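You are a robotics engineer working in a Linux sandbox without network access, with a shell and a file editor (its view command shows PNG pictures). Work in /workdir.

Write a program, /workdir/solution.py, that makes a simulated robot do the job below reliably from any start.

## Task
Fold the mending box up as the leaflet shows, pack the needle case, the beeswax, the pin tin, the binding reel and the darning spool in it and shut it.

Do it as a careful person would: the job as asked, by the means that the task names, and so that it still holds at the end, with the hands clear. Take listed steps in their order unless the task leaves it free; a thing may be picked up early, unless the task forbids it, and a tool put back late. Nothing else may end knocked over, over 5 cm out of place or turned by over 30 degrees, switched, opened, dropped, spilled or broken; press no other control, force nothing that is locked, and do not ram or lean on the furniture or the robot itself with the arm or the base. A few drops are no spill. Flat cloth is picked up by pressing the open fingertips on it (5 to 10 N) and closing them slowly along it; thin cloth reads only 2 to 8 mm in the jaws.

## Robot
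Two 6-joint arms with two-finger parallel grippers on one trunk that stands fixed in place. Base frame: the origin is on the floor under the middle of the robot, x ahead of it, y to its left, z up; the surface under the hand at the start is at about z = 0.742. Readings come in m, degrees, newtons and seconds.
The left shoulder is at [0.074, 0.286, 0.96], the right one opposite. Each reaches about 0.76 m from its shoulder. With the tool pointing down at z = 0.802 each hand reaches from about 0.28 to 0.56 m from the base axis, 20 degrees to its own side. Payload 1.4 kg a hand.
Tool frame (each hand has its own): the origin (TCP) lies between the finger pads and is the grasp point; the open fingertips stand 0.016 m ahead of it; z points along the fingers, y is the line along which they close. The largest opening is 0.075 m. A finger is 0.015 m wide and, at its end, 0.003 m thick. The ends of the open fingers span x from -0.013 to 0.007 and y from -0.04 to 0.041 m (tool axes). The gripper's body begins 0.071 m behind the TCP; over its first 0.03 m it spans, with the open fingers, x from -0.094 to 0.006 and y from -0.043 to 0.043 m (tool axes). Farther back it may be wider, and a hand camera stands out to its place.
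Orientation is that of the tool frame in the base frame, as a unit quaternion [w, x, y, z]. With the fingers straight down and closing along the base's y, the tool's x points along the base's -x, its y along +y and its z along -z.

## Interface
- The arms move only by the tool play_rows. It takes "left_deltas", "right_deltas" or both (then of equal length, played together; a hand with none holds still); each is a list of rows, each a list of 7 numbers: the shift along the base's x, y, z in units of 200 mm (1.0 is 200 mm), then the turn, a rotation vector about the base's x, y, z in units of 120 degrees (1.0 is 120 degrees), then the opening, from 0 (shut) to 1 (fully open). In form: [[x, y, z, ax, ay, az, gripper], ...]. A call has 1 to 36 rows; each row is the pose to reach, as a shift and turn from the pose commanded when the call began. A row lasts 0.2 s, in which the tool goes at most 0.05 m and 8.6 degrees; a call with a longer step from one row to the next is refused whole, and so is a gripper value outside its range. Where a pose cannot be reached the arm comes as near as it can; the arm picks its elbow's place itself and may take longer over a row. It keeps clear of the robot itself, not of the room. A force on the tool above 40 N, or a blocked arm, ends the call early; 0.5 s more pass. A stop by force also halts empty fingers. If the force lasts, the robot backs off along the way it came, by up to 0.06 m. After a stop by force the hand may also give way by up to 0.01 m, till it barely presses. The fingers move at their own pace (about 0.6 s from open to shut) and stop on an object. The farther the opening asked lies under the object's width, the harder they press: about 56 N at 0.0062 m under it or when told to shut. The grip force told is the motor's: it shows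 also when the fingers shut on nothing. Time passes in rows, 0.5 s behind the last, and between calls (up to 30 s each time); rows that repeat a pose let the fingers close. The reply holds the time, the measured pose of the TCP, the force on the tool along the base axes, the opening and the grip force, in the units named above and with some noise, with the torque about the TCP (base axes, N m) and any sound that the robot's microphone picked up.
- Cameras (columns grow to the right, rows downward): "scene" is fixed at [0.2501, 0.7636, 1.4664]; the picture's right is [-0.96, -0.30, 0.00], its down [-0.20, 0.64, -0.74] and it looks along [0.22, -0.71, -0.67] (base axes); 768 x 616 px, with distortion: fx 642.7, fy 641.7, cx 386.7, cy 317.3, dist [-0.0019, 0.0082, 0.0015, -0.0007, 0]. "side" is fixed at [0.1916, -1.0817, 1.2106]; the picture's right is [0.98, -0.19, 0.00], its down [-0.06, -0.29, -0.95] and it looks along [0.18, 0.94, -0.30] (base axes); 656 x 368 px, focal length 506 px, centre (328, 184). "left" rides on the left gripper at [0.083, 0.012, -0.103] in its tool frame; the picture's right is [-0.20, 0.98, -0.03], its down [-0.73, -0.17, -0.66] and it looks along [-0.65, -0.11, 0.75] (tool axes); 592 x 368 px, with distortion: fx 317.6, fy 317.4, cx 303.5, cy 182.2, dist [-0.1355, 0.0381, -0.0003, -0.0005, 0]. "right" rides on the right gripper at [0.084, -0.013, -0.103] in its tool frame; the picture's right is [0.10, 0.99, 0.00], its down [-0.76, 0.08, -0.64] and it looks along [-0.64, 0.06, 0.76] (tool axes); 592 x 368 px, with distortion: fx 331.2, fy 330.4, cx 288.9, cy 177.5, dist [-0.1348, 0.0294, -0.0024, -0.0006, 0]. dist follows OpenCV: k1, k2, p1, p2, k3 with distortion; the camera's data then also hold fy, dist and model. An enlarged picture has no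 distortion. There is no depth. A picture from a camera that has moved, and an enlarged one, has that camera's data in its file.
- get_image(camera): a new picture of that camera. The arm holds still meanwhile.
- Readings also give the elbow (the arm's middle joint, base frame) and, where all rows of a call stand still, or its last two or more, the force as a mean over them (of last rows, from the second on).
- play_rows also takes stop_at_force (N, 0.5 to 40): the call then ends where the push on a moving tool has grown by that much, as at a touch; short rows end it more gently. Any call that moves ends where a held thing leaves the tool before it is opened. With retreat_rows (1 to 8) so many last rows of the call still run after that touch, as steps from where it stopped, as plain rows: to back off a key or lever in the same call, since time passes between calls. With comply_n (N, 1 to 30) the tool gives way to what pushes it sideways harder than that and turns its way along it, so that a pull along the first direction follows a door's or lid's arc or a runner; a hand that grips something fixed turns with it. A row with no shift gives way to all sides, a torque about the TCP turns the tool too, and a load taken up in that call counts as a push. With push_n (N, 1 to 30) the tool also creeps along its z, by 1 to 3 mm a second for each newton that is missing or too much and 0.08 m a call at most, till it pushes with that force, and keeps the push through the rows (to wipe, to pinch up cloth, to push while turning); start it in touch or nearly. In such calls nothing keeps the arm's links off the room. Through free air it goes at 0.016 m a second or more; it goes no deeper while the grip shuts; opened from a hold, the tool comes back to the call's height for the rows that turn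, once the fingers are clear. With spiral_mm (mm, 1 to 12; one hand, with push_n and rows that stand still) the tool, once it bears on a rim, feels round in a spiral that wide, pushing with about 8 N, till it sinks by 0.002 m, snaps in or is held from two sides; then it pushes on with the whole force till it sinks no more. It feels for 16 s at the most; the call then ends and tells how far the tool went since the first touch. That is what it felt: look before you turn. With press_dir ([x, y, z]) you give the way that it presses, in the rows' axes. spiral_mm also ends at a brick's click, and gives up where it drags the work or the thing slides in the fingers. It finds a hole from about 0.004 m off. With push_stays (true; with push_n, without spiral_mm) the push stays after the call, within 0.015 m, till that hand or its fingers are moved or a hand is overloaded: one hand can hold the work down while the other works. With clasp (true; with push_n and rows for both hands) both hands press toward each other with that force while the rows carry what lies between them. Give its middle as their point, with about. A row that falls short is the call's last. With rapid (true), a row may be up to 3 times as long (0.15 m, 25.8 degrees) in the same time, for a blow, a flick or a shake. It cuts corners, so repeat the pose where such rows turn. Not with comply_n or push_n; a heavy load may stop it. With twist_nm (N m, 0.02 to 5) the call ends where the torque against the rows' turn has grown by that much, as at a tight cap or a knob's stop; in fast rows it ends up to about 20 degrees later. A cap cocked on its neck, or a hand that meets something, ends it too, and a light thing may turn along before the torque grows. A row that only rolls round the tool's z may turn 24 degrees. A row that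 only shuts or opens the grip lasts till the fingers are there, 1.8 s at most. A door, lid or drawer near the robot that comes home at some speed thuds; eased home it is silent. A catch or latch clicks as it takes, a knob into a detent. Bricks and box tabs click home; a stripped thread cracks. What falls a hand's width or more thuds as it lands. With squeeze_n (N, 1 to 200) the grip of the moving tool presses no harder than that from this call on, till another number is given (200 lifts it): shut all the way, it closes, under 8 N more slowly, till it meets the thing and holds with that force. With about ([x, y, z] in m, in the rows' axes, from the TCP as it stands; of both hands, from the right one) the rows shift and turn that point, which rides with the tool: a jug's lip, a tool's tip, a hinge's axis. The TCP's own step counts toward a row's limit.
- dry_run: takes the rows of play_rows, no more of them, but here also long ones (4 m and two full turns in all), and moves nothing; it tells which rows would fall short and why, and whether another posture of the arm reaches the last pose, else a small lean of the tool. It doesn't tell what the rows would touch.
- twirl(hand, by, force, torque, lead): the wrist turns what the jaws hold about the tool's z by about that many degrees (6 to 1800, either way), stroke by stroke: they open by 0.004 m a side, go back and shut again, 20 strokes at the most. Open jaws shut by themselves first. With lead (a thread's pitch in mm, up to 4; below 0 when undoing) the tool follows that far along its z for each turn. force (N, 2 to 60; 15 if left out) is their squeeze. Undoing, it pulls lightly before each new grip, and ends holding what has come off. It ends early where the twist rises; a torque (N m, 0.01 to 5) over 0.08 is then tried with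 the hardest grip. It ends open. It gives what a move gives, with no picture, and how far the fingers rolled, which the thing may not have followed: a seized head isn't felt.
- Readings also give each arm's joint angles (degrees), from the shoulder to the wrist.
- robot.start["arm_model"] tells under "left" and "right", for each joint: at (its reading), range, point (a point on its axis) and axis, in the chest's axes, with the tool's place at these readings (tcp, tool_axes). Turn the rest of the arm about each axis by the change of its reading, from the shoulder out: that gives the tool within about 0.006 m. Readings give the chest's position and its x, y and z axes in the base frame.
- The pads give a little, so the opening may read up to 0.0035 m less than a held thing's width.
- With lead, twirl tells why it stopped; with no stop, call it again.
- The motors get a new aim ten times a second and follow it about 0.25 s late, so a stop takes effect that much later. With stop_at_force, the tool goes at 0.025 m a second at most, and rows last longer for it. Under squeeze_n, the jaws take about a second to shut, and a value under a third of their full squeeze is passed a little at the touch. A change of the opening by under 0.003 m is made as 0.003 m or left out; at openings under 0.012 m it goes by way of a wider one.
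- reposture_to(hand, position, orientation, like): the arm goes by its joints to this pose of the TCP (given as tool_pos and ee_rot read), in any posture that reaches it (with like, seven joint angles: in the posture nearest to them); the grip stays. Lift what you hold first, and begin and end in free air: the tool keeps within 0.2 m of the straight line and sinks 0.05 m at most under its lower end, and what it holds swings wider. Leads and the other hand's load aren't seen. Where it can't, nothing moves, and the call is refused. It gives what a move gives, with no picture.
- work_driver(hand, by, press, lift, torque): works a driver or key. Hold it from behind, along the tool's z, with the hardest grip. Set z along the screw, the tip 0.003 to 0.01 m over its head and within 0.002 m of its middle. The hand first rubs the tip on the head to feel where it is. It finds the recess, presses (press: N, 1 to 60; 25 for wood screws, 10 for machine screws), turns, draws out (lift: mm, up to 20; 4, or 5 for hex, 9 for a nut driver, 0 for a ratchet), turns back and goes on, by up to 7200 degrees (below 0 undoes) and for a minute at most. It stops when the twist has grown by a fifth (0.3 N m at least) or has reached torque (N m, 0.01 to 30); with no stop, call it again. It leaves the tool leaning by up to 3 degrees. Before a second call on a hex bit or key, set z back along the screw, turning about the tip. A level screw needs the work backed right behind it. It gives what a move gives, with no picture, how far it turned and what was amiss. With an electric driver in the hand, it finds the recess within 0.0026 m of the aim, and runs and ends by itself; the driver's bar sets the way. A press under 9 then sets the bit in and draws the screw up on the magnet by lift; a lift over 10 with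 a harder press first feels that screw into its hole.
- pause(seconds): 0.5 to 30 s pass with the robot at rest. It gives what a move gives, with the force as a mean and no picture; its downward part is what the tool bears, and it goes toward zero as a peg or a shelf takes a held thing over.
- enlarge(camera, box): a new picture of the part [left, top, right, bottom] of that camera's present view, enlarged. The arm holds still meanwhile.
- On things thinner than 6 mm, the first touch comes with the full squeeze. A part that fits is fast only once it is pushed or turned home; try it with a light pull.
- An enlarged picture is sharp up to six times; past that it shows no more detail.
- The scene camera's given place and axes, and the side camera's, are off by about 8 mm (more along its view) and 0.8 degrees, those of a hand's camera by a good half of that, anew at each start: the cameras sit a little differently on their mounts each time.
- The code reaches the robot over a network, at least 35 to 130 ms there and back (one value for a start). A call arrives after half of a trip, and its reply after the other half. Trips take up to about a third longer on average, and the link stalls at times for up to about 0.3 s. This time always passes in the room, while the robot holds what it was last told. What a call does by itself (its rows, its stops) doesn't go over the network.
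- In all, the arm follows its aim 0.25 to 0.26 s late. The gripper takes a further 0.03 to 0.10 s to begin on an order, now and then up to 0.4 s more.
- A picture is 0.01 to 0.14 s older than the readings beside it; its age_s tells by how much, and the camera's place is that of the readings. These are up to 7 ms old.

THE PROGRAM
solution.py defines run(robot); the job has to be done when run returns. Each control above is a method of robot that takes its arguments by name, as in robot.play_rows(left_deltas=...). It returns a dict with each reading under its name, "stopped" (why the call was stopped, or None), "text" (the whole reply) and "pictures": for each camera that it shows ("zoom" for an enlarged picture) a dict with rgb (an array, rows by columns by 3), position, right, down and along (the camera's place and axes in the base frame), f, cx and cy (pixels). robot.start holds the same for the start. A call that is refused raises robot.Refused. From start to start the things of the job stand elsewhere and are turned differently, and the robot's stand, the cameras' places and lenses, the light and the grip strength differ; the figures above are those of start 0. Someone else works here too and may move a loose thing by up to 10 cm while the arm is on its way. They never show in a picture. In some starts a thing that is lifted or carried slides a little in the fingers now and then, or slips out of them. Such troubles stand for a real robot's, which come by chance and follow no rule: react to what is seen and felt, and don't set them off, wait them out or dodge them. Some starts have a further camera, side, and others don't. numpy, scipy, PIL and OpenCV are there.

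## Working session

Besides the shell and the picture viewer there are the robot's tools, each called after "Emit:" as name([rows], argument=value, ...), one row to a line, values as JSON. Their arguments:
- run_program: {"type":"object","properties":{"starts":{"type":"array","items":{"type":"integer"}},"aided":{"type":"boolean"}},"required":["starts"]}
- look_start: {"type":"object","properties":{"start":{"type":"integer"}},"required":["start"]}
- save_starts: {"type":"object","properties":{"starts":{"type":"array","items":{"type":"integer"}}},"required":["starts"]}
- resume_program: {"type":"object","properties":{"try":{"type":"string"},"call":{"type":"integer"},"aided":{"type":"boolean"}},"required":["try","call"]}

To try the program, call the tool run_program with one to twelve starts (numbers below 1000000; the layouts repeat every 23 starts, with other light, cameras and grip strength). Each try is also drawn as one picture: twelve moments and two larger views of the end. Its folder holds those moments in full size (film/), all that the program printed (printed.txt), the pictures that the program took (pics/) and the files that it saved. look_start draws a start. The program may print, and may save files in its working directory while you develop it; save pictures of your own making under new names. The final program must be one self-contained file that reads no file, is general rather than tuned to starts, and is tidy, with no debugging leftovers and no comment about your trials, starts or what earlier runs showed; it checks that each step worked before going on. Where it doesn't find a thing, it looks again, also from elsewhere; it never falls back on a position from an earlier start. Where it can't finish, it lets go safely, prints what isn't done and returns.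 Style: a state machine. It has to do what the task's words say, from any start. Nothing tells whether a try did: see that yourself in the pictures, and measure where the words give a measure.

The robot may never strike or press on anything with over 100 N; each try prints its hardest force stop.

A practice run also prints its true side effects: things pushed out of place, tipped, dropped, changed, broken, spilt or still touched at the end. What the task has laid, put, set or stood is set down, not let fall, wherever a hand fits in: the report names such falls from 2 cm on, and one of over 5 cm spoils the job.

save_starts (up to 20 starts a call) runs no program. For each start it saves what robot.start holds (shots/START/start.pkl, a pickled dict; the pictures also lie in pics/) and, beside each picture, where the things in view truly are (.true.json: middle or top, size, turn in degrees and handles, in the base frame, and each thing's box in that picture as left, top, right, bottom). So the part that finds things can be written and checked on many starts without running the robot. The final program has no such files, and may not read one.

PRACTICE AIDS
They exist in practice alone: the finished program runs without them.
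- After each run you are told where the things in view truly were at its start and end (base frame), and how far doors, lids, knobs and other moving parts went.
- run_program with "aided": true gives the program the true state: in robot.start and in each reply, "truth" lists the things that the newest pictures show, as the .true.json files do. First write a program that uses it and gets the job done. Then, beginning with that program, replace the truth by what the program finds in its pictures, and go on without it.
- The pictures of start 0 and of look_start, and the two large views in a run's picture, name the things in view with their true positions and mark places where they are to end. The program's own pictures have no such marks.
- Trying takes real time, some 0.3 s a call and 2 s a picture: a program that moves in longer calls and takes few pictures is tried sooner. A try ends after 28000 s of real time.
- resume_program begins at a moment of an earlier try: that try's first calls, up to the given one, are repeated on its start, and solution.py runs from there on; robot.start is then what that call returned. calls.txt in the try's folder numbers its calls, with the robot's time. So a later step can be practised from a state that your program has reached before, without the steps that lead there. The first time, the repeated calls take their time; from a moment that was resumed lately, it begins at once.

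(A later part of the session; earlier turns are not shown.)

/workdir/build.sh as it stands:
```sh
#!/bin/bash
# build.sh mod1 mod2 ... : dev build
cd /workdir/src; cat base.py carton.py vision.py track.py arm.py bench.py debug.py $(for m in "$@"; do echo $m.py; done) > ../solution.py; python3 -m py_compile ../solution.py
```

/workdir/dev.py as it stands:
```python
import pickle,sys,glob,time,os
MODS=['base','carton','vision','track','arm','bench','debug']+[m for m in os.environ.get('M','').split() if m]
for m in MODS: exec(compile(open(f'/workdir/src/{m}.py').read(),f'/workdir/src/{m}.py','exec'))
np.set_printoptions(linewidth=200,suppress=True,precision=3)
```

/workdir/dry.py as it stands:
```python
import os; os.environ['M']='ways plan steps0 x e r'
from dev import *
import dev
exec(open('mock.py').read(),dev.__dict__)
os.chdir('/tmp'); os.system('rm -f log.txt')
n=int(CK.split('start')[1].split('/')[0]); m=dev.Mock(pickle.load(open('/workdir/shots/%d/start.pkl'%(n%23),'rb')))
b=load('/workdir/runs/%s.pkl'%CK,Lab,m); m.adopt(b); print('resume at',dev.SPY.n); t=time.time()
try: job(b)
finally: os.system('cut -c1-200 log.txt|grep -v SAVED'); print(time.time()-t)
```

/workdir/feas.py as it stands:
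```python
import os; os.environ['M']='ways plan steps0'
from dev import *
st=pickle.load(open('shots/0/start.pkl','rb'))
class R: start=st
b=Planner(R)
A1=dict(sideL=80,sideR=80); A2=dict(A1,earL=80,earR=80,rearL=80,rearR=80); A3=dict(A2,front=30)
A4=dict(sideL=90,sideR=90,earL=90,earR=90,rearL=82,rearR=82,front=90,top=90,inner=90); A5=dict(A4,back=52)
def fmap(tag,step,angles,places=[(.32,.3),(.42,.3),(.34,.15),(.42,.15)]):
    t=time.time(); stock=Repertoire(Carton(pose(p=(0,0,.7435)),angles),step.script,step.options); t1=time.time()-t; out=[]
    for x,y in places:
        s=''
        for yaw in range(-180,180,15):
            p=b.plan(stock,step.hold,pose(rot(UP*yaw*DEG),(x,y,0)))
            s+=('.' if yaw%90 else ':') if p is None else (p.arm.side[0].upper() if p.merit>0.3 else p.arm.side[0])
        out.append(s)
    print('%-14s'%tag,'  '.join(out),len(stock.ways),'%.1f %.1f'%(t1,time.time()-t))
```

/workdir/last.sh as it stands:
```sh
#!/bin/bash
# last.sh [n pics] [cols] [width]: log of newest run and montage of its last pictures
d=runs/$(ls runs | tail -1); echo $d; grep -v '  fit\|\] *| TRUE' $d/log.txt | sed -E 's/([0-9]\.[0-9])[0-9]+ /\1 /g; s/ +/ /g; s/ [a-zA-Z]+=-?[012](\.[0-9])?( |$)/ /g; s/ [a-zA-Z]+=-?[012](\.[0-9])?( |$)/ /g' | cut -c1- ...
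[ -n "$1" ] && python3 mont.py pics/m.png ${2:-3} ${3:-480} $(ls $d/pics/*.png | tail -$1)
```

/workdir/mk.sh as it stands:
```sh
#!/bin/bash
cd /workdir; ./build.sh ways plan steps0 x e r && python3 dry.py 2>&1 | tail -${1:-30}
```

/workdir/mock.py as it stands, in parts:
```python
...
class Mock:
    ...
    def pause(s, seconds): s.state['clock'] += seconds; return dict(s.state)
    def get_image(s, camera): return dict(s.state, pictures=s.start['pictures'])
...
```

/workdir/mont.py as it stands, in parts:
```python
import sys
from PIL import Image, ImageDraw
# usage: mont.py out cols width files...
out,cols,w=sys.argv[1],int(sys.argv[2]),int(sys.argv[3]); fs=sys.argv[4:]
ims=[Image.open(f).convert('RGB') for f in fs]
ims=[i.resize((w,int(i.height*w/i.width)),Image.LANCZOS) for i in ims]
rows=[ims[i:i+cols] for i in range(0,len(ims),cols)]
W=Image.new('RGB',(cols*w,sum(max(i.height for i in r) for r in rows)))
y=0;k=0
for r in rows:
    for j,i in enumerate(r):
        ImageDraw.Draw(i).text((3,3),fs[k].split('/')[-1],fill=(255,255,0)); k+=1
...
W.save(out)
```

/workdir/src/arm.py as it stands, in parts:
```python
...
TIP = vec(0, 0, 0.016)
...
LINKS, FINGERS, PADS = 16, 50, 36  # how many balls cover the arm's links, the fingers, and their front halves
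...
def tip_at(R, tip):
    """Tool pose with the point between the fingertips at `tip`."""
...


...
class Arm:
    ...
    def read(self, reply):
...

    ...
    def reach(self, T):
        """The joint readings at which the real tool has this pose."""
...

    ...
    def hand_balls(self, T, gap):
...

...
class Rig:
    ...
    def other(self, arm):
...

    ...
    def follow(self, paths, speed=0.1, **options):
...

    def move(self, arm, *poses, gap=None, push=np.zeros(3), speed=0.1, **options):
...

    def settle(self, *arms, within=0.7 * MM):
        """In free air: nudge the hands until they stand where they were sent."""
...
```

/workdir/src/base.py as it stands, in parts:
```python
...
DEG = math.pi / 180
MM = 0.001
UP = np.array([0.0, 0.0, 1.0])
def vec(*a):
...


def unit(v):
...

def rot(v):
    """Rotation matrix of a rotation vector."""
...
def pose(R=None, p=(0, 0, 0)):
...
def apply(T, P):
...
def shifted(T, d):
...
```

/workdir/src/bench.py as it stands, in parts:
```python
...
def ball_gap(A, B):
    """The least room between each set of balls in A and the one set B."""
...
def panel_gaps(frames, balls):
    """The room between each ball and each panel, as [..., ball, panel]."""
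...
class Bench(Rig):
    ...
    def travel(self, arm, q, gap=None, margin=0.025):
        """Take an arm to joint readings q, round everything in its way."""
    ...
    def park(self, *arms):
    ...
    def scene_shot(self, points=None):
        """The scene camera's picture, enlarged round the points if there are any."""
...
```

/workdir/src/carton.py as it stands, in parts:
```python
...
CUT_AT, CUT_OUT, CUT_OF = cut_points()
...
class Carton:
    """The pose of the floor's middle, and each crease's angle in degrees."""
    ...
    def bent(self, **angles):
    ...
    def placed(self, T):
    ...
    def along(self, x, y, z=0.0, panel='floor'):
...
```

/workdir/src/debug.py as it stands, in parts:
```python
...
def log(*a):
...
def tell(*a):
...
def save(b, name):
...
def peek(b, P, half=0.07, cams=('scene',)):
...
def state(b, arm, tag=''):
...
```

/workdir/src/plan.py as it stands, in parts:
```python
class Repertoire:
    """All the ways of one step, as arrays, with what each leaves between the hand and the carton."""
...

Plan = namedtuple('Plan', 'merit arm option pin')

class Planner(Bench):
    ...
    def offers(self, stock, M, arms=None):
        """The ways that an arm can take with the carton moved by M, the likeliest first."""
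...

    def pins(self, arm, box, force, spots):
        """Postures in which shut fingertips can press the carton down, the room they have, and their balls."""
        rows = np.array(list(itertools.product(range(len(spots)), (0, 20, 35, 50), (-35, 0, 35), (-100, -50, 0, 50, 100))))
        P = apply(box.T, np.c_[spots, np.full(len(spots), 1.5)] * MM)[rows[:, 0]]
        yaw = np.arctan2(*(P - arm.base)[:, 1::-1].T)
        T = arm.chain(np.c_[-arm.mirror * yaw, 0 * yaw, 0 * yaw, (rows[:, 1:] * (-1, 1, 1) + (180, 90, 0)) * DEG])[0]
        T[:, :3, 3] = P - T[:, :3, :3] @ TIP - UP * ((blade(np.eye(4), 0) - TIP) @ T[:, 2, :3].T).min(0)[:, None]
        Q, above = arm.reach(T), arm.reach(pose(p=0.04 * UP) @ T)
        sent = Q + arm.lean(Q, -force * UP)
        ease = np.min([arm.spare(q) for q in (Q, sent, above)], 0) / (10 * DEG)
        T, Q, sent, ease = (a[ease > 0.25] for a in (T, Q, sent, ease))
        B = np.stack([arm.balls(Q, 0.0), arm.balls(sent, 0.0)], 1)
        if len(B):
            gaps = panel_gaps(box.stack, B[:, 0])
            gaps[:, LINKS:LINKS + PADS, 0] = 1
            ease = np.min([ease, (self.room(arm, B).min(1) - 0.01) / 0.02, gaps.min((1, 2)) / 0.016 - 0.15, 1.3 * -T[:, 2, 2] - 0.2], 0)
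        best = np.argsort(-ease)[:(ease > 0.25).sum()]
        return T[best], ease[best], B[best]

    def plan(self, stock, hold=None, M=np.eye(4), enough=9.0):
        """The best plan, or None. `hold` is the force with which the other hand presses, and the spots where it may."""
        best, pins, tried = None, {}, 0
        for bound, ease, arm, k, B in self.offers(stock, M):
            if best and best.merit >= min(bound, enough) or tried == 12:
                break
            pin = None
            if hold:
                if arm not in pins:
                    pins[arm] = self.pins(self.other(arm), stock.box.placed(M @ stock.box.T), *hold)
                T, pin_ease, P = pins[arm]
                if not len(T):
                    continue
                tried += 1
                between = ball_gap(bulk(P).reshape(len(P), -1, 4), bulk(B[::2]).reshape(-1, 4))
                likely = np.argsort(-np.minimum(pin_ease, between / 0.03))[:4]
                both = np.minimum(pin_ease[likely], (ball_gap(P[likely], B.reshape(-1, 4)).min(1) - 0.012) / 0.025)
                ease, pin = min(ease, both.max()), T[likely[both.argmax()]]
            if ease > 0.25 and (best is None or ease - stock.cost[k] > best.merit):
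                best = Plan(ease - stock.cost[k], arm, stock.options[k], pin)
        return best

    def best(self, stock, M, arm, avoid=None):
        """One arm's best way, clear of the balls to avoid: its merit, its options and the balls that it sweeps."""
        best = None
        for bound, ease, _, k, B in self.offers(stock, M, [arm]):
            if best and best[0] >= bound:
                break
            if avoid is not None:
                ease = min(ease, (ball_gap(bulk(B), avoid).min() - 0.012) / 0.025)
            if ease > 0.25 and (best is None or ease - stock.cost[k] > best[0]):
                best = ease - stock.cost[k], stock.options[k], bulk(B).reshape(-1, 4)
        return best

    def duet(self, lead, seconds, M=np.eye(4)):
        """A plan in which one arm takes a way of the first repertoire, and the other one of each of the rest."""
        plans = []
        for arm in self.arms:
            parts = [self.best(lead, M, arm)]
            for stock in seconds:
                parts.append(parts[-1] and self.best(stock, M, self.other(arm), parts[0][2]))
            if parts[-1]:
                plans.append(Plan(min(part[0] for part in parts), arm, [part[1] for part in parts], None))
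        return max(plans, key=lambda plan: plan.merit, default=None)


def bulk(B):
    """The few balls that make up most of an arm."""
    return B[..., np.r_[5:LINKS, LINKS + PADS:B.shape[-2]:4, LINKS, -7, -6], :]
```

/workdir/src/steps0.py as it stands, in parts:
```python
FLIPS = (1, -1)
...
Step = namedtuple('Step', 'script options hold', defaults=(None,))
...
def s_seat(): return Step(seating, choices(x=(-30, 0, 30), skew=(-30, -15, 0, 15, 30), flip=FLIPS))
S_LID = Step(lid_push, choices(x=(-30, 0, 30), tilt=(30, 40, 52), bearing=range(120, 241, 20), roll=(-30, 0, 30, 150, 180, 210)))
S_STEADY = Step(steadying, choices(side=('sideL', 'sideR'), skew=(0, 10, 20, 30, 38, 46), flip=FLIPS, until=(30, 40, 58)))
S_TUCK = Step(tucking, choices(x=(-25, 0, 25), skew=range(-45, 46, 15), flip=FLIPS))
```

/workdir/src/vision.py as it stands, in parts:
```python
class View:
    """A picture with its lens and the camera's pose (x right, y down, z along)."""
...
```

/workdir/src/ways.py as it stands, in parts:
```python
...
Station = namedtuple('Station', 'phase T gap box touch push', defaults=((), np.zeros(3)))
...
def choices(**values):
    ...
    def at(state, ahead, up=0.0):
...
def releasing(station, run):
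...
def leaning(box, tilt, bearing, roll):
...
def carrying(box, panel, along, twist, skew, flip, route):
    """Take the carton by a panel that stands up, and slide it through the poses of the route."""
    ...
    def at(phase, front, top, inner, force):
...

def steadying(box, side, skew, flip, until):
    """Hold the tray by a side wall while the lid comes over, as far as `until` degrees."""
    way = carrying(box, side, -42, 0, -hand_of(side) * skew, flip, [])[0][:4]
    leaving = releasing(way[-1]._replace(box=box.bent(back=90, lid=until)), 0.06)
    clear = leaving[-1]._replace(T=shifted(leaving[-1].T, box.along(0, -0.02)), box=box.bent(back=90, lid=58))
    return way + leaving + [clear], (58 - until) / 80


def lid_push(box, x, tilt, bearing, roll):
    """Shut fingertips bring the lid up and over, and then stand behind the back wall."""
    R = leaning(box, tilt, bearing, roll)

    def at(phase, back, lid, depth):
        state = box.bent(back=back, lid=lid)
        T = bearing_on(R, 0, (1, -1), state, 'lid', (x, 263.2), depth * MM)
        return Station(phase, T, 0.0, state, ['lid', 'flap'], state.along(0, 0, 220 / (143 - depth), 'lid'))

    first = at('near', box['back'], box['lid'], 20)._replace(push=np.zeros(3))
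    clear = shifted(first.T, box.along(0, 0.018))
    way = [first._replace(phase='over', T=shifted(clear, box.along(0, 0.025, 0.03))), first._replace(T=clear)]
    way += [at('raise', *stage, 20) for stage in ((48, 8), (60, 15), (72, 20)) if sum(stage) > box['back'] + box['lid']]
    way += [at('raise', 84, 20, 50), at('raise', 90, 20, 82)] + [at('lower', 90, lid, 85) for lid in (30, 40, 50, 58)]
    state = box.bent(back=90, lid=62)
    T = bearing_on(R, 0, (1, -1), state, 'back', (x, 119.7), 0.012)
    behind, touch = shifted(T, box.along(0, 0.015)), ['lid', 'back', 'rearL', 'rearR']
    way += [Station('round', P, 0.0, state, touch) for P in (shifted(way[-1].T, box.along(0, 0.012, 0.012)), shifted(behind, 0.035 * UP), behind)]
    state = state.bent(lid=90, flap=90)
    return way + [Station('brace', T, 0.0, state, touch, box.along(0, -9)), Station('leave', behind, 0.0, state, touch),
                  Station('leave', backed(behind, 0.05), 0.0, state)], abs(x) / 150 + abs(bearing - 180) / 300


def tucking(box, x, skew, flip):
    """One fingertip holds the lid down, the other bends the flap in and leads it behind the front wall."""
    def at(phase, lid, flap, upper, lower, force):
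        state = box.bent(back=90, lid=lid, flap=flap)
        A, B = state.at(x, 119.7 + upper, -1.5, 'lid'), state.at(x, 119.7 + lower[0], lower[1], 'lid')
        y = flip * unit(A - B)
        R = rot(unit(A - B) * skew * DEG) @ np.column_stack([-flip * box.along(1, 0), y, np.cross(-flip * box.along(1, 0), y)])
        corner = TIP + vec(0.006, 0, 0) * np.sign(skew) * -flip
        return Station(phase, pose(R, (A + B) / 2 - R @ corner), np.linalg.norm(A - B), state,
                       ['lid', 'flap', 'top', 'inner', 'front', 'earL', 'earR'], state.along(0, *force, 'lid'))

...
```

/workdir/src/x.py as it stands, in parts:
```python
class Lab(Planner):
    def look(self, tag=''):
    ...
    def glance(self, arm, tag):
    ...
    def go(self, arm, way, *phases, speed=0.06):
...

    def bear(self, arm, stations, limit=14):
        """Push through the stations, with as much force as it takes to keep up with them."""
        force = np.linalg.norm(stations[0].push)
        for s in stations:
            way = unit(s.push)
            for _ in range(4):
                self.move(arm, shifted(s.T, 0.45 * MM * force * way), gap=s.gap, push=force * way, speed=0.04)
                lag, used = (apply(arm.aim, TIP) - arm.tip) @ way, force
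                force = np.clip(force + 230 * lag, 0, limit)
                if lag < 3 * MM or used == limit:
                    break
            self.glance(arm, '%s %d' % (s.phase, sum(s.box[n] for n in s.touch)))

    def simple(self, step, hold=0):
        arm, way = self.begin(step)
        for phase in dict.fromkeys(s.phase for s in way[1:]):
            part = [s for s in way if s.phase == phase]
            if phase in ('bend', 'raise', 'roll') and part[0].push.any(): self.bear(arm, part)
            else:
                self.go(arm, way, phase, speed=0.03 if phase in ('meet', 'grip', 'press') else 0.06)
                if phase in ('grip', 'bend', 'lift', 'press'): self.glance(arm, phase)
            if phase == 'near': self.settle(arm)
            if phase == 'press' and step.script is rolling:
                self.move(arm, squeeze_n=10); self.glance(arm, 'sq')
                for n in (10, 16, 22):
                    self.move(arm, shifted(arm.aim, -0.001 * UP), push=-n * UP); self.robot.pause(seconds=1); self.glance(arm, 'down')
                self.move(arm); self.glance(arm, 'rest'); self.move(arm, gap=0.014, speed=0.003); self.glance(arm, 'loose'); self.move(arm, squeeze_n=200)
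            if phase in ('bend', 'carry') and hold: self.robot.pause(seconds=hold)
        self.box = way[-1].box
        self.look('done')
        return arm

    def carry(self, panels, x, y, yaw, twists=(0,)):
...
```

```bash
cd /workdir && python3 - <<'E'
s=open('src/ways.py').read()
a=s.index('def steadying'); e=s.index('def lid_push')
open('src/ways.py','w').write(s[:a]+s[e:])
s=open('src/steps0.py').read()
s='\n'.join(l for l in s.split('\n') if not l.startswith('S_STEADY'))
s=s.replace("roll=(-30, 0, 30, 150, 180, 210)))","roll=(-30, 0, 30, 150, 180, 210)), (14, [(0, -15), (0, -30), (0, -42)], dict(back=90, lid=40)))")
open('src/steps0.py','w').write(s)
s=open('src/plan.py').read()
a=s.index('    def best('); e=s.index('def bulk')
s=s[:a]+'''    def duet(self, lead, hold, second, M=np.eye(4)):
        """Two plans, one for each arm, whose ways keep clear of each other; or None."""
        firsts = filter(None, (self.plan(lead, hold, M, arms=[arm]) for arm in self.arms))
        pairs = [(first, self.plan(second, None, M, arms=[self.other(first.arm)], avoid=first.swept)) for first in firsts]
        return max(filter(all, pairs), key=lambda pair: min(plan.merit for plan in pair), default=None)


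'''+s[e:]
s=s.replace("'merit arm option pin'","'merit arm option pin swept'").replace("M=np.eye(4), enough=9.0):","M=np.eye(4), enough=9.0, arms=None, avoid=None):")
s=s.replace("in self.offers(stock, M):","in self.offers(stock, M, arms):")
s=s.replace("            pin = None\n","""            pin, swept = None, bulk(B[::2]).reshape(-1, 4)
            if avoid is not None:
                ease = min(ease, (ball_gap(swept, avoid) - 0.008) / 0.025)
""").replace("-1, 4), bulk(B[::2]).reshape(-1, 4))","-1, 4), swept)").replace("stock.options[k], pin)","stock.options[k], pin, swept)")
s=s.replace("def pins(self, arm, box, force, spots):","def pins(self, arm, box, force, spots, angles=None):").replace("gaps = panel_gaps(box.stack, B[:, 0])","gaps = panel_gaps(box.bent(**angles or {}).stack, B[:, 0])")
open('src/plan.py','w').write(s)
E
cat > t1.py <<'E'
from feas import *
box=Carton(pose(p=(0,0,.7435)),dict(A4,rearL=90,rearR=90,back=35,wingL=88,wingR=88,flap=54))
S=[Repertoire(box,s.script,s.options) for s in (S_LID,S_TUCK)]
for x,y in [(.32,.3),(.42,.3),(.32,.22),(.42,.22),(.34,.15),(.42,.15)]:
    out=[]
    for f in [lambda M:(p:=b.duet(S[0],S_LID.hold,S[1],M)) and p[0]._replace(merit=min(q.merit for q in p)),lambda M:b.plan(S[0],S_LID.hold,M),lambda M:b.plan(S[0],None,M)]+[lambda M,a=a:b.plan(S[1],None,M,arms=[a]) for a in b.arms]:
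        s=''
        for yaw in range(-180,180,15):
            p=f(pose(rot(UP*yaw*DEG),(x,y,0))); s+=('.' if yaw%90 else ':') if p is None else (p.arm.side[0].upper() if p.merit>0.3 else p.arm.side[0])
        out.append(s)
    print(x,y,*out)
E
python3 t1.py
```

```text
0.32 0.3 :.....:.....:.....:..... :.....:.....:.....:..... RRRR..:...LLLLLL..:...RL LLLLLLLLLLLLLLLLLLLLLLLL :...rRRRr...:.RRR.:.....
0.42 0.3 :.....:.....:.....:..... :.....:.....:.....:..... RRRr..:....LLLLLL.:.LLLR LLLLLLLLLLLLLLLLL.:.LLLL :.....:.....:.....:.....
0.32 0.22 :.....:.....:.....:..... :.....:.....:.....:..... RRRRR.:..LLLLLL...:...RR LLLLLLLLLLLLLLLLLLLLLLLL :..rRRRRRR.rRRRRRRR.....
0.42 0.22 :.....:.....:.....:..... :.....:.....:.....:..... RRRR..:...LLLLLLL.:.RLRR LLLLLLLLLLLLLLLL..:LLLLL :..RRRRR....RRRRR.:.....
0.34 0.15 :.....:.....:.....:..... :.....:.....:.....:..... RRRRR.:..LLLLLLl..:..rRR LLLLLLLLLLLLLLLL.lLLLLLL :.RRRRRRRRRRRRRRRRR.....
0.42 0.15 :.....:.....:.....:..... :.....:.....:.....:..... RRRR..:...LLLLLLl.:.RRRR LLLLLLLLLLLLLLL...:LLLLL :.RRRRRRR..RRRRRRR:.....
```

```bash
cd /workdir && cat > t2.py <<'E'
from feas import *
box=Carton(pose(p=(0,0,.7435)),dict(A4,rearL=90,rearR=90,back=35,wingL=88,wingR=88,flap=54))
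S=Repertoire(box,S_LID.script,S_LID.options)
for until in (40,25):
  for x,y in [(.32,.22),(.42,.22),(.34,.15),(.36,.08)]:
    r=[]
    for yaw in range(-45,61,15):
        M=pose(rot(UP*yaw*DEG),(x,y,0)); T,e,P=b.pins(b.right,box.placed(M@box.T),14,S_LID.hold[1],dict(back=90,lid=until)); p=b.plan(S,None,M,arms=[b.left])
        r.append('%d:%.1f/%s'%(len(e),e.max(initial=0),'%d'%(1000*ball_gap(P,p.swept).min(1).max()) if p and len(e) else '-'))
    print(until,x,y,r)
# hand-only clearance
for until in (40,30,20):
  st=box.bent(back=90,lid=until)
  for Y in (-15,-30,-42):
    print(until,Y,[[int(1000*(lambda g:(g[:PADS,1:].min(),g[PADS:].min()))(panel_gaps(st.stack,b.left.hand_balls(tip_at(leaning(box,t,0,roll),box.at(0,Y,1.5)),0.0)))[i]) for i in (0,1)] for roll in (0,90,270) for t in (20,30,40)])
E
python3 t2.py
```

```text
40 0.32 0.22 ['0:0.0/-', '0:0.0/-', '0:0.0/-', '0:0.0/-', '0:0.0/-', '0:0.0/-', '0:0.0/-', '0:0.0/-']
40 0.42 0.22 ['0:0.0/-', '0:0.0/-', '0:0.0/-', '0:0.0/-', '0:0.0/-', '0:0.0/-', '0:0.0/-', '0:0.0/-']
40 0.34 0.15 ['0:0.0/-', '0:0.0/-', '0:0.0/-', '0:0.0/-', '0:0.0/-', '0:0.0/-', '0:0.0/-', '0:0.0/-']
40 0.36 0.08 ['0:0.0/-', '0:0.0/-', '0:0.0/-', '0:0.0/-', '0:0.0/-', '0:0.0/-', '0:0.0/-', '0:0.0/-']
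25 0.32 0.22 ['0:0.0/-', '0:0.0/-', '0:0.0/-', '0:0.0/-', '0:0.0/-', '1:0.5/43', '1:0.4/-', '0:0.0/-']
25 0.42 0.22 ['0:0.0/-', '0:0.0/-', '0:0.0/-', '0:0.0/-', '1:0.4/52', '1:0.5/48', '0:0.0/-', '1:0.3/46']
25 0.34 0.15 ['0:0.0/-', '0:0.0/-', '0:0.0/-', '0:0.0/-', '1:0.3/52', '2:0.5/46', '2:0.3/54', '2:0.3/-']
25 0.36 0.08 ['0:0.0/-', '0:0.0/-', '0:0.0/-', '0:0.0/-', '2:0.5/52', '3:0.6/37', '4:0.6/47', '3:0.6/-']
40 -15 [[19, -13], [12, 1], [5, -8], [-3, -10], [-8, -11], [-8, -14], [30, -21], [22, -23], [15, -7]]
40 -30 [[4, -1], [-2, -6], [-9, -10], [-9, -5], [-9, -15], [-9, -13], [15, -20], [7, -15], [0, -8]]
40 -42 [[-7, 0], [-8, -3], [-6, 0], [-9, -8], [-9, -14], [-9, -11], [4, -19], [-4, -8], [-9, -5]]
30 -15 [[19, 4], [12, 1], [5, -8], [-3, -10], [-8, -11], [-8, -11], [30, -24], [22, -4], [15, 8]]
30 -30 [[4, 1], [-2, -6], [-9, -10], [-9, -17], [-9, -7], [-9, -10], [15, -17], [7, 7], [0, -2]]
30 -42 [[-7, 0], [-8, -3], [-6, 0], [-9, -6], [-9, -5], [-9, -2], [4, -6], [-4, 2], [-9, -3]]
20 -15 [[19, 12], [12, 1], [5, -8], [-3, -10], [-8, -11], [-8, -11], [30, -1], [22, 19], [15, 8]]
20 -30 [[4, 1], [-2, -6], [-9, -10], [-9, -4], [-9, -6], [-9, -10], [15, 11], [7, 7], [0, -2]]
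20 -42 [[-7, 0], [-8, -3], [-6, 0], [-9, 0], [-9, -3], [-9, -2], [4, 9], [-4, 2], [-9, -3]]
```

```bash
cd /workdir && python3 - <<'E'
s=open('src/ways.py').read()
e=s.index('def lid_push')
s=s[:e]+'''def steadying(box, along, skew, flip):
    """Hold the tray by its front wall while the lid is brought upright."""
    way = carrying(box, 'front', along, 0, skew, flip, [])[0][:4]
    way += releasing(way[-1]._replace(box=box.bent(back=80, lid=28)), 0.04)
    return way + [way[-1]._replace(T=shifted(way[-1].T, box.along(0, -0.075)), box=box.bent(back=90, lid=58))], abs(along) / 150 + abs(skew) / 150


'''+s[e:]
s=s.replace("((48, 8), (60, 15), (72, 20))","((48, 8), (60, 15), (72, 20), (80, 28))")
s=s.replace("[at('raise', 84, 20, 50), at('raise', 90, 20, 82)] + [at('lower', 90, lid, 85) for lid in (30, 40, 50, 58)]","[at('lower', *stage) for stage in ((85, 32, 55), (90, 34, 85), (90, 42, 88), (90, 50, 90), (90, 58, 90))]")
open('src/ways.py','w').write(s)
s=open('src/steps0.py').read()
s=s.replace(", (14, [(0, -15), (0, -30), (0, -42)], dict(back=90, lid=40)))",")")
s+="S_STEADY = Step(steadying, choices(along=(-40, 0, 40), skew=range(-45, 46, 15), flip=FLIPS))\n"
open('src/steps0.py','w').write(s)
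s=open('src/plan.py').read()
a=s.index('    def duet('); e=s.index('def bulk')
s=s[:a]+'''    def duet(self, lead, seconds, M=np.eye(4)):
        """Plans for one arm to take the lead, and the other one the rest while it keeps clear of the first; or None."""
        firsts = filter(None, (self.plan(lead, None, M, arms=[arm]) for arm in self.arms))
        teams = [[first] + [self.plan(stock, None, M, arms=[self.other(first.arm)], avoid=first.swept) for stock in seconds] for first in firsts]
        return max(filter(all, teams), key=lambda team: min(plan.merit for plan in team), default=None)


'''+s[e:]
s=s.replace("def pins(self, arm, box, force, spots, angles=None):","def pins(self, arm, box, force, spots):").replace("gaps = panel_gaps(box.bent(**angles or {}).stack, B[:, 0])","gaps = panel_gaps(box.stack, B[:, 0])")
open('src/plan.py','w').write(s)
E
cat > t1.py <<'E'
from feas import *
box=Carton(pose(p=(0,0,.7435)),dict(A4,rearL=90,rearR=90,back=35,wingL=88,wingR=88,flap=54))
S=[Repertoire(box,s.script,s.options) for s in (S_LID,S_STEADY,S_TUCK)]
for x,y in [(.32,.3),(.42,.3),(.32,.22),(.42,.22),(.34,.15),(.42,.15),(.38,.05)]:
    out=[]
    for f in [lambda M:(p:=b.duet(S[0],S[1:],M)) and p[0]._replace(merit=min(q.merit for q in p)),lambda M:b.plan(S[0],None,M)]+[lambda M,a=a:b.plan(S[1],None,M,arms=[a]) for a in b.arms]:
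        s=''
        for yaw in range(-180,180,15):
            p=f(pose(rot(UP*yaw*DEG),(x,y,0))); s+=('.' if yaw%90 else ':') if p is None else (p.arm.side[0].upper() if p.merit>0.3 else p.arm.side[0])
        out.append(s)
    print(x,y,*out)
E
python3 t1.py
```

```text
0.32 0.3 RRRR..:.....:.LL..:...RR RRRR..:...LLLLLL..:...RL LLLLLl:lLLLLLLLLLLLLLLLL :.....:rr...:rRRRR:.....
0.42 0.3 RRRr..:.....:.....:.rRRR RRRr..:....LLLLLL.:.LLLR LLLLLLLLLLLLLLLLLLLLLLLL :...RRRr....:rRRR.:.....
0.32 0.22 RRRRR.:..l..:lL...:...RR RRRRR.:..LLLLLL...:...RR LLLLLl:lLLLLLLLLLLLLLLLL :.....:rrr..:RRRRRR.....
0.42 0.22 RRRR..:.....lLLLL.:.RrRR RRRR..:...LLLLLLL.:.RLRR LLLLLLLLLLLLLLLLLLLLLLLL :..RRRRRr...rRRRRR:.....
0.34 0.15 RRRRR.:..Ll.llLl..:..RRR RRRRR.:..LLLLLLl..:..RRR LLLLLL:LLLLLLLLLLLLLLLLL :.....:RrRR.rRRRRRR.....
0.42 0.15 RRRR..:.....lLLLl.:.RrRR RRRR..:...LLLLLLl.:.RRRR LLLLLLLLLLLLLLLL..LLLLLL :.RRRRRrrRR.RRRRRR:.....
0.38 0.05 RRRR..:..lLLlLLL..:..RRR RRRR..:..LLLLLLL..:..RRR LLLLLLLLLLLLLLL..LLLLLLL RRRRRRRRRRRRRRRRRRR.....
```

```bash
cd /workdir && python3 - <<'E'
s=open('src/x.py').read()
a=s.index('    def bear('); e=s.index('    def simple(')
s=s[:a]+'''    def bear(self, arm, stations, brace=None, limit=14):
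        """Push through the stations, with as much force as it takes to keep up with them. At `brace` the other hand pushes back."""
        extra = 0
        for s in stations:
            usual, way = np.linalg.norm(s.push), unit(s.push)
            for _ in range(4):
                force = np.clip(usual + extra, 0, limit)
                paths = {arm: (s.T, s.gap, force * way)}
                if brace:
                    paths[self.other(arm)] = brace.T, brace.gap, unit(brace.push) * max(2, 1 - force * way @ unit(brace.push))
                self.follow({a: [(shifted(T, 0.45 * MM * push), gap, push)] for a, (T, gap, push) in paths.items()}, 0.04)
                lag = sum((apply(a.aim, TIP) - a.tip) @ (way if a is arm else -way) for a in paths)
                extra = force - usual + 230 * lag / len(paths)
                if lag < 3 * MM or force == limit:
                    break
            self.glance(arm, '%s %d' % (s.phase, sum(s.box[n] for n in s.touch)))

    def shut(self):
        steps = (S_LID, S_STEADY, S_TUCK)
        stocks = [Repertoire(self.box, s.script, s.options) for s in steps]
        self.team = team = self.duet(stocks[0], stocks[1:]); self.team = [(p.arm, p.option) for p in team]
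        for p in team: log('==', p.arm.side, p.option, p.merit)
        one, two = team[0].arm, team[1].arm
        way = lambda k: steps[k].script(self.box, **team[k].option)[0]
        self.park(one); hold = way(1)
        self.travel(two, two.reach(hold[0].T), hold[0].gap); self.look(); hold = way(1)
        self.go(two, hold, 'near'); self.settle(two); self.go(two, hold, 'meet', 'grip', speed=0.03)
        push = way(0); self.travel(one, one.reach(push[0].T), 0.0); self.look(); push = way(0)
        self.go(one, push, 'near'); self.settle(one)
        self.bear(one, [s for s in push if s.phase == 'raise']); self.peep()
        self.go(two, hold, 'open', 'leave'); self.peep()
        self.bear(one, [s for s in push if s.phase == 'lower']); self.box = self.box.bent(back=90, lid=58); self.look('lowered')

    def peep(self):
        if isinstance(self.robot.r, globals().get('Mock', ())): return
        self.scene_shot(self.box.carry(CUT_OF, CUT_AT)); tell('peep')

    def tuck(self):
        (one, o1), _, (two, o2) = self.team
        push, tuck = lid_push(self.box, **o1)[0], tucking(self.box, **o2)[0]
        two.bias = np.zeros(3)
        self.travel(two, two.reach(tuck[0].T), tuck[0].gap); self.go(two, tuck, 'near'); self.settle(two); self.peep()
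        self.go(two, tuck, 'hold', speed=0.03); self.glance(two, 'hold')
        self.go(one, push, 'round'); self.settle(one); self.peep()
        brace = [s for s in push if s.phase == 'brace'][0]
        self.move(one, brace.T, push=brace.push / 5, speed=0.03); self.glance(one, 'brace')
        self.bear(two, [s for s in tuck if s.phase == 'tuck'], brace); self.peep()
        for s in tuck:
            if s.phase in ('shut', 'press'):
                self.follow({two: [(shifted(s.T, 0.45 * MM * s.push), s.gap, s.push)], one: [(brace.T, 0.0, brace.push / 3)]}, 0.03); self.glance(two, s.phase)
        self.robot.pause(seconds=3); self.peep()
        self.go(one, push, 'leave'); self.peep(); self.go(two, tuck, 'ease', 'leave'); self.box = self.box.bent(lid=90, flap=90); self.park(one, two); self.look('shut')

'''+s[e:]
open('src/x.py','w').write(s)
E
cat > src/e.py <<'E'

CK = '038_start18/ck_wings'
def job(b):
    b.carry(['front'], 0.38, 0.25, -150); save(b, 'turned')
    b.shut(); save(b, 'lowered')
    b.tuck()
E
./mk.sh
```

```text
[584 0s] == carrying left {'panel': 'front', 'along': -40, 'twist': 0, 'skew': 0, 'flip': -1} 1.0 None
[591 13s] == right {'x': 0, 'tilt': 40, 'bearing': 140, 'roll': -30} 0.87
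[591 13s] == left {'along': 0, 'skew': 0, 'flip': -1} 1.0
[591 13s] == left {'x': 0, 'skew': 0, 'flip': -1} 1.0
resume at 584
1.9228143692016602
```

Emit:
resume_program(try="038_start18", call=584, aided=true)

```text
start 18: the program ran to its end; ended at 984 s after 54 calls; force stops 0; side effects: none; picture: runs/039_start18/film.png
truly, at the start (base frame, m): mending box middle [0.409, 0.192, 0.742], turned -49.0 degrees; needle case middle [0.517, -0.211, 0.759], turned -22.0 degrees; mending box inside top [0.41, 0.193, 0.743], turned -49.0 degrees; beeswax middle [0.515, -0.129, 0.759], turned 44.0 degrees; pin tin middle [0.575, -0.125, 0.76], turned -82.0 degrees; binding reel middle [0.665, -0.204, 0.76], turned 62.0 degrees; darning spool middle [0.608, -0.204, 0.763], turned -128.0 degrees; mending box wall top middle [0.316, 0.111, 0.742], turned to -0.0 degrees (shut 90.0, open 0.0); mending box inner wall middle [0.298, 0.095, 0.742], turned to 0.0 degrees (shut 90.0, open 0.0); mending box front wall middle [0.335, 0.127, 0.742], turned to -0.0 degrees (shut 90.0, open 0.0); mending box right front ear middle [0.408, 0.041, 0.742], turned to -0.0 degrees (shut 90.0, open 0.0); mending box left front ear middle [0.259, 0.211, 0.742], turned to -0.0 degrees (shut 90.0, open 0.0); mending box right side middle [0.483, 0.106, 0.742], turned to 0.0 degrees (shut 90.0, open 0.0); mending box left side middle [0.335, 0.277, 0.742], turned to 0.0 degrees (shut 90.0, open 0.0); mending box back wall middle [0.483, 0.256, 0.742], turned to -0.0 degrees (shut 90.0, open 0.0); mending box right back ear middle [0.557, 0.171, 0.742], turned to 0.0 degrees (shut 90.0, open 0.0)
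truly, at the end (base frame, m): mending box middle [0.311, 0.43, 0.742], turned -157.0 degrees; needle case middle [0.517, -0.211, 0.759], turned -22.0 degrees; mending box inside top [0.312, 0.429, 0.743], turned -157.0 degrees; beeswax middle [0.515, -0.129, 0.759], turned 44.0 degrees; pin tin middle [0.575, -0.125, 0.76], turned -82.0 degrees; binding reel middle [0.665, -0.204, 0.76], turned 62.0 degrees; darning spool middle [0.608, -0.204, 0.763], turned -128.0 degrees; mending box lid flap middle [0.398, 0.221, 0.87], turned to 52.4 degrees (shut 90.0, open 0.0); mending box wall top middle [0.283, 0.498, 0.786], turned to 79.9 degrees (shut 90.0, open 0.0); mending box lid middle [0.376, 0.275, 0.811], turned to -0.4 degrees (shut 90.0, open 0.0); mending box inner wall middle [0.284, 0.495, 0.765], turned to 99.0 degrees (shut 90.0, open 0.0); mending box front wall middle [0.282, 0.501, 0.764], turned to 89.4 degrees (shut 90.0, open 0.0); mending box left lid wing middle [0.453, 0.315, 0.825], turned to 88.5 degrees (shut 90.0, open 0.0); mending box right lid wing middle [0.292, 0.248, 0.825], turned to 87.9 degrees (shut 90.0, open 0.0); mending box left side middle [0.396, 0.465, 0.764], turned to 88.9 degrees (shut 90.0, open 0.0); mending box right side middle [0.226, 0.395, 0.764], turned to 88.6 degrees (shut 90.0, open 0.0)
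truly, parts that move: mending box wall top turns from 90 (shut) to 0 (open) degrees: -0 at the start, -0 to 80.8 on the way, 79.9 at the end; mending box inner wall turns from 90 (shut) to 0 (open) degrees: 0 at the start, 0 to 100.3 on the way, 99 at the end; mending box front wall turns from 90 (shut) to 0 (open) degrees: -0 at the start, -0 to 89.6 on the way, 89.4 at the end; mending box right front ear turns from 90 (shut) to 0 (open) degrees: -0 at the start, -0 to -0 on the way, -0 at the end; mending box left front ear turns from 90 (shut) to 0 (open) degrees: -0 at the start, -0 to 89.6 on the way, 89.5 at the end; mending box right side turns from 90 (shut) to 0 (open) degrees: 0 at the start, 0 to 88.6 on the way, 88.6 at the end; mending box left side turns from 90 (shut) to 0 (open) degrees: 0 at the start, 0 to 88.9 on the way, 88.9 at the end; mending box back wall turns from 90 (shut) to 0 (open) degrees: -0 at the start, -0 to 39.6 on the way, 37 at the end
```

```bash
cd /workdir && N=60 ./last.sh; python3 mont.py pics/m.png 4 400 $(ls runs/039*/pics/*zoom.png | tail -12)
```

```text
runs/039_start18
[584 0s] == carrying left {'panel': 'front', 'along': -40, 'twist': 0, 'skew': 0, 'flip': -1} 1.0 None
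[593 934s] grip err [-0.0 0.1 -0.23] push [0. 0. 0.] w 8.7 0
[597 939s] done | TRUE [0.396, 0.251, 0.742] -149.0 0 back=33.8 earL=89.5 front=89.4 inner=98.6 rearL=89.7 rearR=91.6 sideL=88.9 sideR=88.6 top=80.3
[597 939s] SAVED turned
[597 939s] == right {'x': 0, 'tilt': 52, 'bearing': 140, 'roll': -30} 0.87
[597 939s] == left {'along': 0, 'skew': 0, 'flip': -1} 1.0
[597 939s] == left {'x': 0, 'skew': 0, 'flip': -1} 1.0
[610 959s] raise 60 err [-0.2 -7.2 7.59] push [-0. -1.4 1. ] w 0.0 0
[613 962s] raise 67 err [-1.0 -0.0 1.17] push [ 0. -0.7 0.2 ] w 0.0 lid=3.7 0
[615 964s] raise 72 err [-0.1 1.1 0.87] push [ 0. -0.7 -0.02] w 0.0 lid=6 0
[617 966s] raise 80 err [-0.5 1.9 2.62] push [ 0. -0.9 -0.3 ] w 0.0 lid=10.9 0
[618 966s] peep | TRUE [0.397, 0.25, 0.742] -149.0 0 earL=89.6 flap=52.4 front=89.6 inner=100.3 lid=10.9 sideR=88.6 top=80.2 wingL=88.6 wingR=87.9
[620 970s] peep | TRUE [0.342, 0.366, 0.742] -157.0 0 flap=52.4 front=89.4 inner=99 rearR=91.6 sideL=88.9 sideR=88.6 top=79.9 wingL=88.5
[622 972s] lower 84 err [ 7.3 -8.3 -2.78] push [ 0. -2.2 -1.13] w 0.0 back=39.6 0
[624 974s] lower 86 err [ 6.1 -4.6 -3.45] push [ 0. -1.4 -1. ] w 0.0 back=37 0
[626 975s] lower 94 err [ 2.2 -0.8 -0.06] push [-0. -0.5 -0.45] w 0.0 back=37 0
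[628 976s] lower 102 err [ 1.5 -0.6 1.93] push [ 0. -0.4 -0.51] w 0.0 back=37 0
[630 977s] lower 110 err [ 2.8 -0.3 0.1 ] push [ 0. -0.4 -0.78] w 0.0 back=37 0
[631 977s] lowered | TRUE [0.311, 0.43, 0.742] -157.0 0 back=37 flap=52.4 rearL=90 rearR=91.6 sideL=88.9 sideR=88.6 wingL=88.5 wingR=87.9
[631 977s] SAVED lowered
[636 982s] peep | TRUE [0.311, 0.43, 0.742] -157.0 0 flap=52.4 front=89.4 inner=99 sideL=88.9 sideR=88.6 top=79.9 wingL=88.5 wingR=87.9
[638 984s] hold err [-1.0 -3. -2.65] push [ 0. -0.7 -1.32] w 44.8 0
[638 984s] y", line 1399, in tuck
 self.go(one, push, 'round'); self.settle(one); self.peep()
 ~~~~~~~^^^^^^^^^^^^^^^^^^^^
 File "solution.py", line 1354, in go
 self.follow({arm: [(s.T, s.gap, s.push) for s in way if s.phase in phases]}, speed)
 ~~~~~~~~~~~^^^^^^^^^^^^^^^^^^^^^^^^^^^^^^^^^^^^^^^^^^^^^^^^^^^^^^^^^^^^^^^^^^^^^^^^
 File "solution.py", line 630, in follow
 self.play(self.trace(paths), speed, **options)
 ~~~~~~~~~~^^^^^^^
 File "solution.py", line 625, in trace
 raise Stuck('the %s hand cannot reach' % arm.side)
<run_path>.Stuck: the right hand cannot reach
```

View /workdir/pics/m.png

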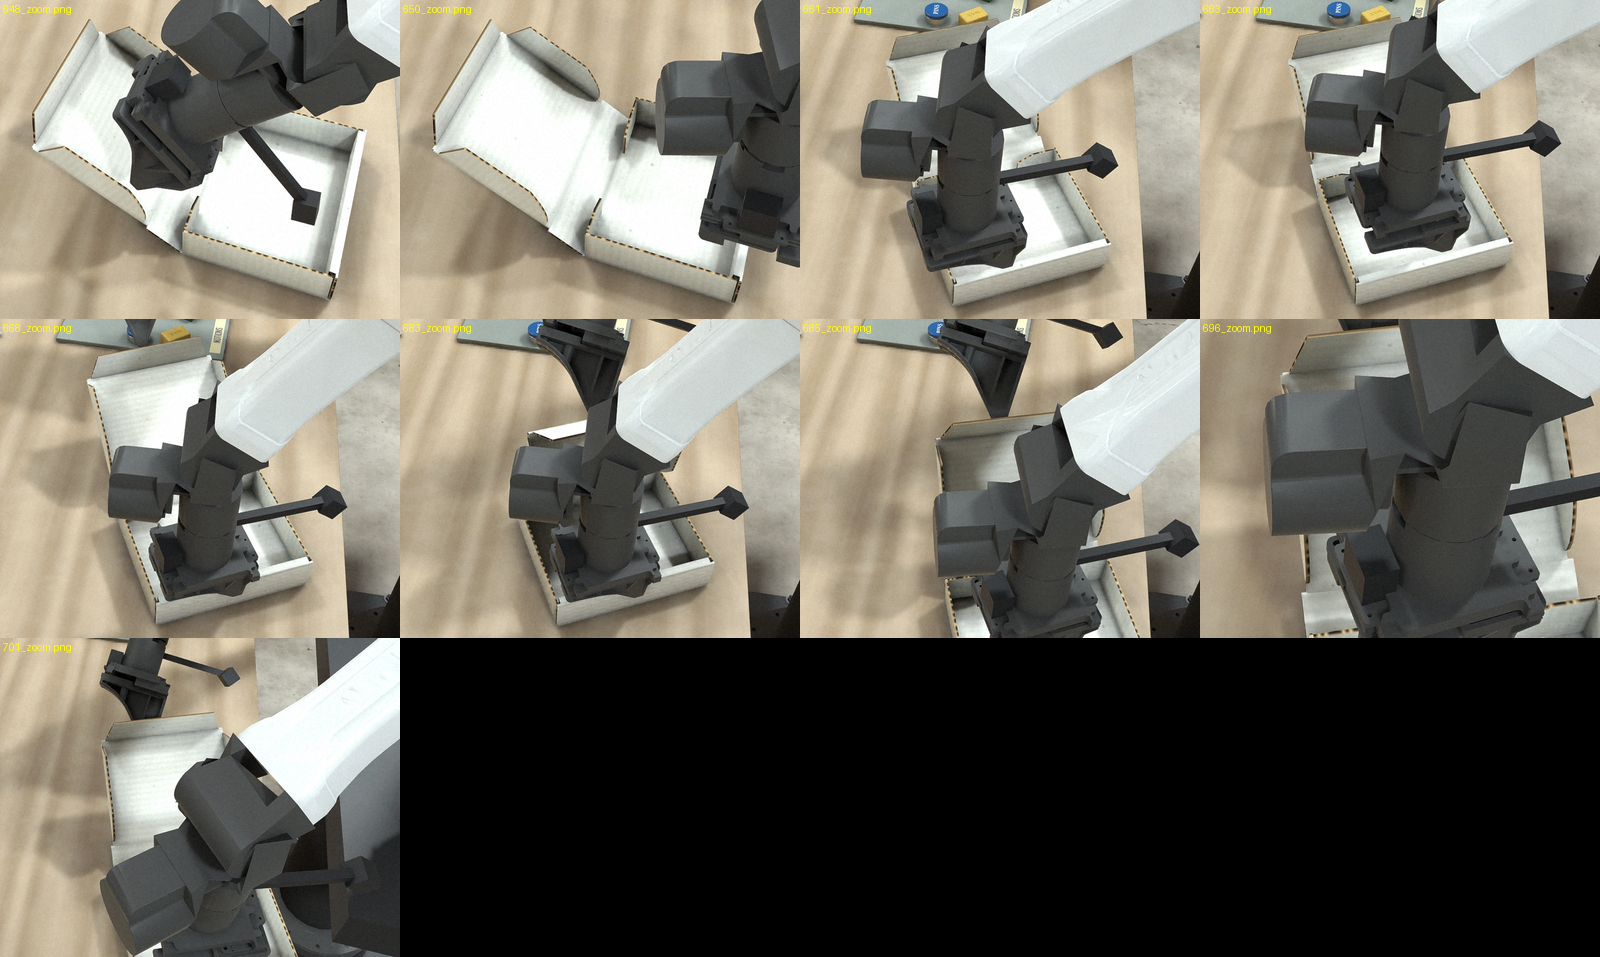

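```bash
cd /workdir
python3 - <<'E'
s=open('src/ways.py').read()
a=s.index('def steadying'); e=s.index('def lid_push')
s=s[:a]+'''def spanning(box, upper, lower, skew, flip):
    """Tool pose and opening that put one fingertip on each of two points, which lie one behind the other."""
    x, y = -flip * box.along(1, 0), flip * unit(upper - lower)
    R = rot(flip * y * skew * DEG) @ np.column_stack([x, y, np.cross(x, y)])
    return pose(R, (upper + lower) / 2 - R @ (TIP - vec(0.006, 0, 0) * np.sign(skew) * flip)), np.linalg.norm(upper - lower)


def steadying(box, depth, skew, flip):
    """Hold the tray down and back while the lid comes over: one fingertip on top of the front wall, one before it."""
    T, gap = spanning(box, box.at(0, -71.5, 44.5), box.at(0, -78, 44.5 - depth), skew, flip)
    touch, after = ['front', 'top', 'inner', 'earL', 'earR'], box.bent(back=90, lid=58)

    def at(phase, y, z, state=box, push=(0, 0)):
        return Station(phase, shifted(T, box.along(0, y, z) * MM), gap, state, touch, box.along(0, *push))

    return [at('over', -35, 25), at('near', -14, 4), at('meet', 0, 4), at('meet', 0, 0, box, (0, -5)), at('hold', 0, 0, after, (6, -18)),
            at('leave', 0, 0, after), at('leave', -20, 12, after)], abs(skew) / 120 + abs(depth - 10) / 20


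'''+s[e:]
s=s.replace('''        A, B = state.at(x, 119.7 + upper, -1.5, 'lid'), state.at(x, 119.7 + lower[0], lower[1], 'lid')
        y = flip * unit(A - B)
        R = rot(unit(A - B) * skew * DEG) @ np.column_stack([-flip * box.along(1, 0), y, np.cross(-flip * box.along(1, 0), y)])
        corner = TIP + vec(0.006, 0, 0) * np.sign(skew) * -flip
        return Station(phase, pose(R, (A + B) / 2 - R @ corner), np.linalg.norm(A - B), state,
                       ['lid', 'flap', 'top', 'inner', 'front', 'earL', 'earR'], state.along(0, *force, 'lid'))''','''        T, gap = spanning(box, state.at(x, 119.7 + upper, -1.5, 'lid'), state.at(x, 119.7 + lower[0], lower[1], 'lid'), skew, flip)
        return Station(phase, T, gap, state, ['lid', 'flap', 'top', 'inner', 'front', 'earL', 'earR'], state.along(0, *force, 'lid'))''')
open('src/ways.py','w').write(s)
s=open('src/steps0.py').read()
s=s.replace("Step(steadying, choices(along=(-40, 0, 40),","Step(steadying, choices(depth=(8, 10, 13),")
open('src/steps0.py','w').write(s)
s=open('src/x.py').read()
s=s.replace("self.go(two, hold, 'meet', 'grip', speed=0.03)","self.go(two, hold, 'meet', 'hold', speed=0.03); self.glance(two, 'hold')")
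s=s.replace("        self.go(two, hold, 'open', 'leave'); self.peep()\n","").replace("self.box = self.box.bent(back=90, lid=58);","self.peep(); self.go(two, hold, 'leave', speed=0.03); self.box = self.box.bent(back=90, lid=58);")
s=s.replace("self.scene_shot(self.box.carry(CUT_OF, CUT_AT)); tell('peep')","self.scene_shot(self.box.carry(CUT_OF, CUT_AT)); tell('peep')\n        self.sideview = View(self.robot.get_image(camera='side')['pictures']['side']); peek(self, self.box.at(0, 0, 60), 0.11, ['side'])")
open('src/x.py','w').write(s)
E
cat > src/e.py <<'E'

CK = '039_start18/ck_turned'
def job(b):
    b.shut(); save(b, 'lowered')
    b.tuck()
E
./mk.sh; python3 t1.py; ls shots/18/pics
```

```text
[597 0s] == right {'x': 0, 'tilt': 52, 'bearing': 140, 'roll': -30} 0.87
[597 0s] == left {'depth': 10, 'skew': 0, 'flip': -1} 1.0
[597 0s] == left {'x': 0, 'skew': 0, 'flip': -1} 1.0
resume at 597
2.0783233642578125
0.32 0.3 RRr...:.....:.LL..:...RR RRRR..:...LLLLLL..:...RL LLl...:...lLLLLl..:..lLL :.....:...RRRRRRR.:.....
0.42 0.3 RRRr..:.....:.....:...RR RRRr..:....LLLLLL.:.LLLR LLLLLLLLLLLLLLL...:...LL :.....:rRRRRRRRr..:.....
0.32 0.22 RRR...:....lLlL...:...RR RRRRR.:..LLLLLL...:...RR LLL...:.....lLl...:.lLLL :.....:...RRRRRRR.:.....
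0.42 0.22 RRRR..:.....LLLL..:..rRR RRRR..:...LLLLLLL.:.RLRR LLLLLLLLLLLLLL....:..lLL :.....:rRRRRRRRR..:.....
0.34 0.15 RRRr..:..LlLllLl..:..RRR RRRRR.:..LLLLLLl..:..RRR LLLl..:.....:l....:.LLLL :.....:..RRRRRRRR.:.....
0.42 0.15 RRRR..:....LLLLL..:..rRR RRRR..:...LLLLLLl.:.RRRR LLLLLlLLLLLLL.....:..LLL :...r.:rRRRRRRRR..:.....
0.38 0.05 RRRR..:..lLLlLLL..:..RRR RRRR..:..LLLLLLL..:..RRR LLLLl.:..lLL:.....:.LLLL :.....:.rRRRRRRRR.:.....
000_left.json
000_left.png
000_left.true.json
000_right.json
000_right.png
000_right.true.json
000_scene.json
000_scene.png
000_scene.true.json
000_side.json
000_side.png
000_side.true.json
```

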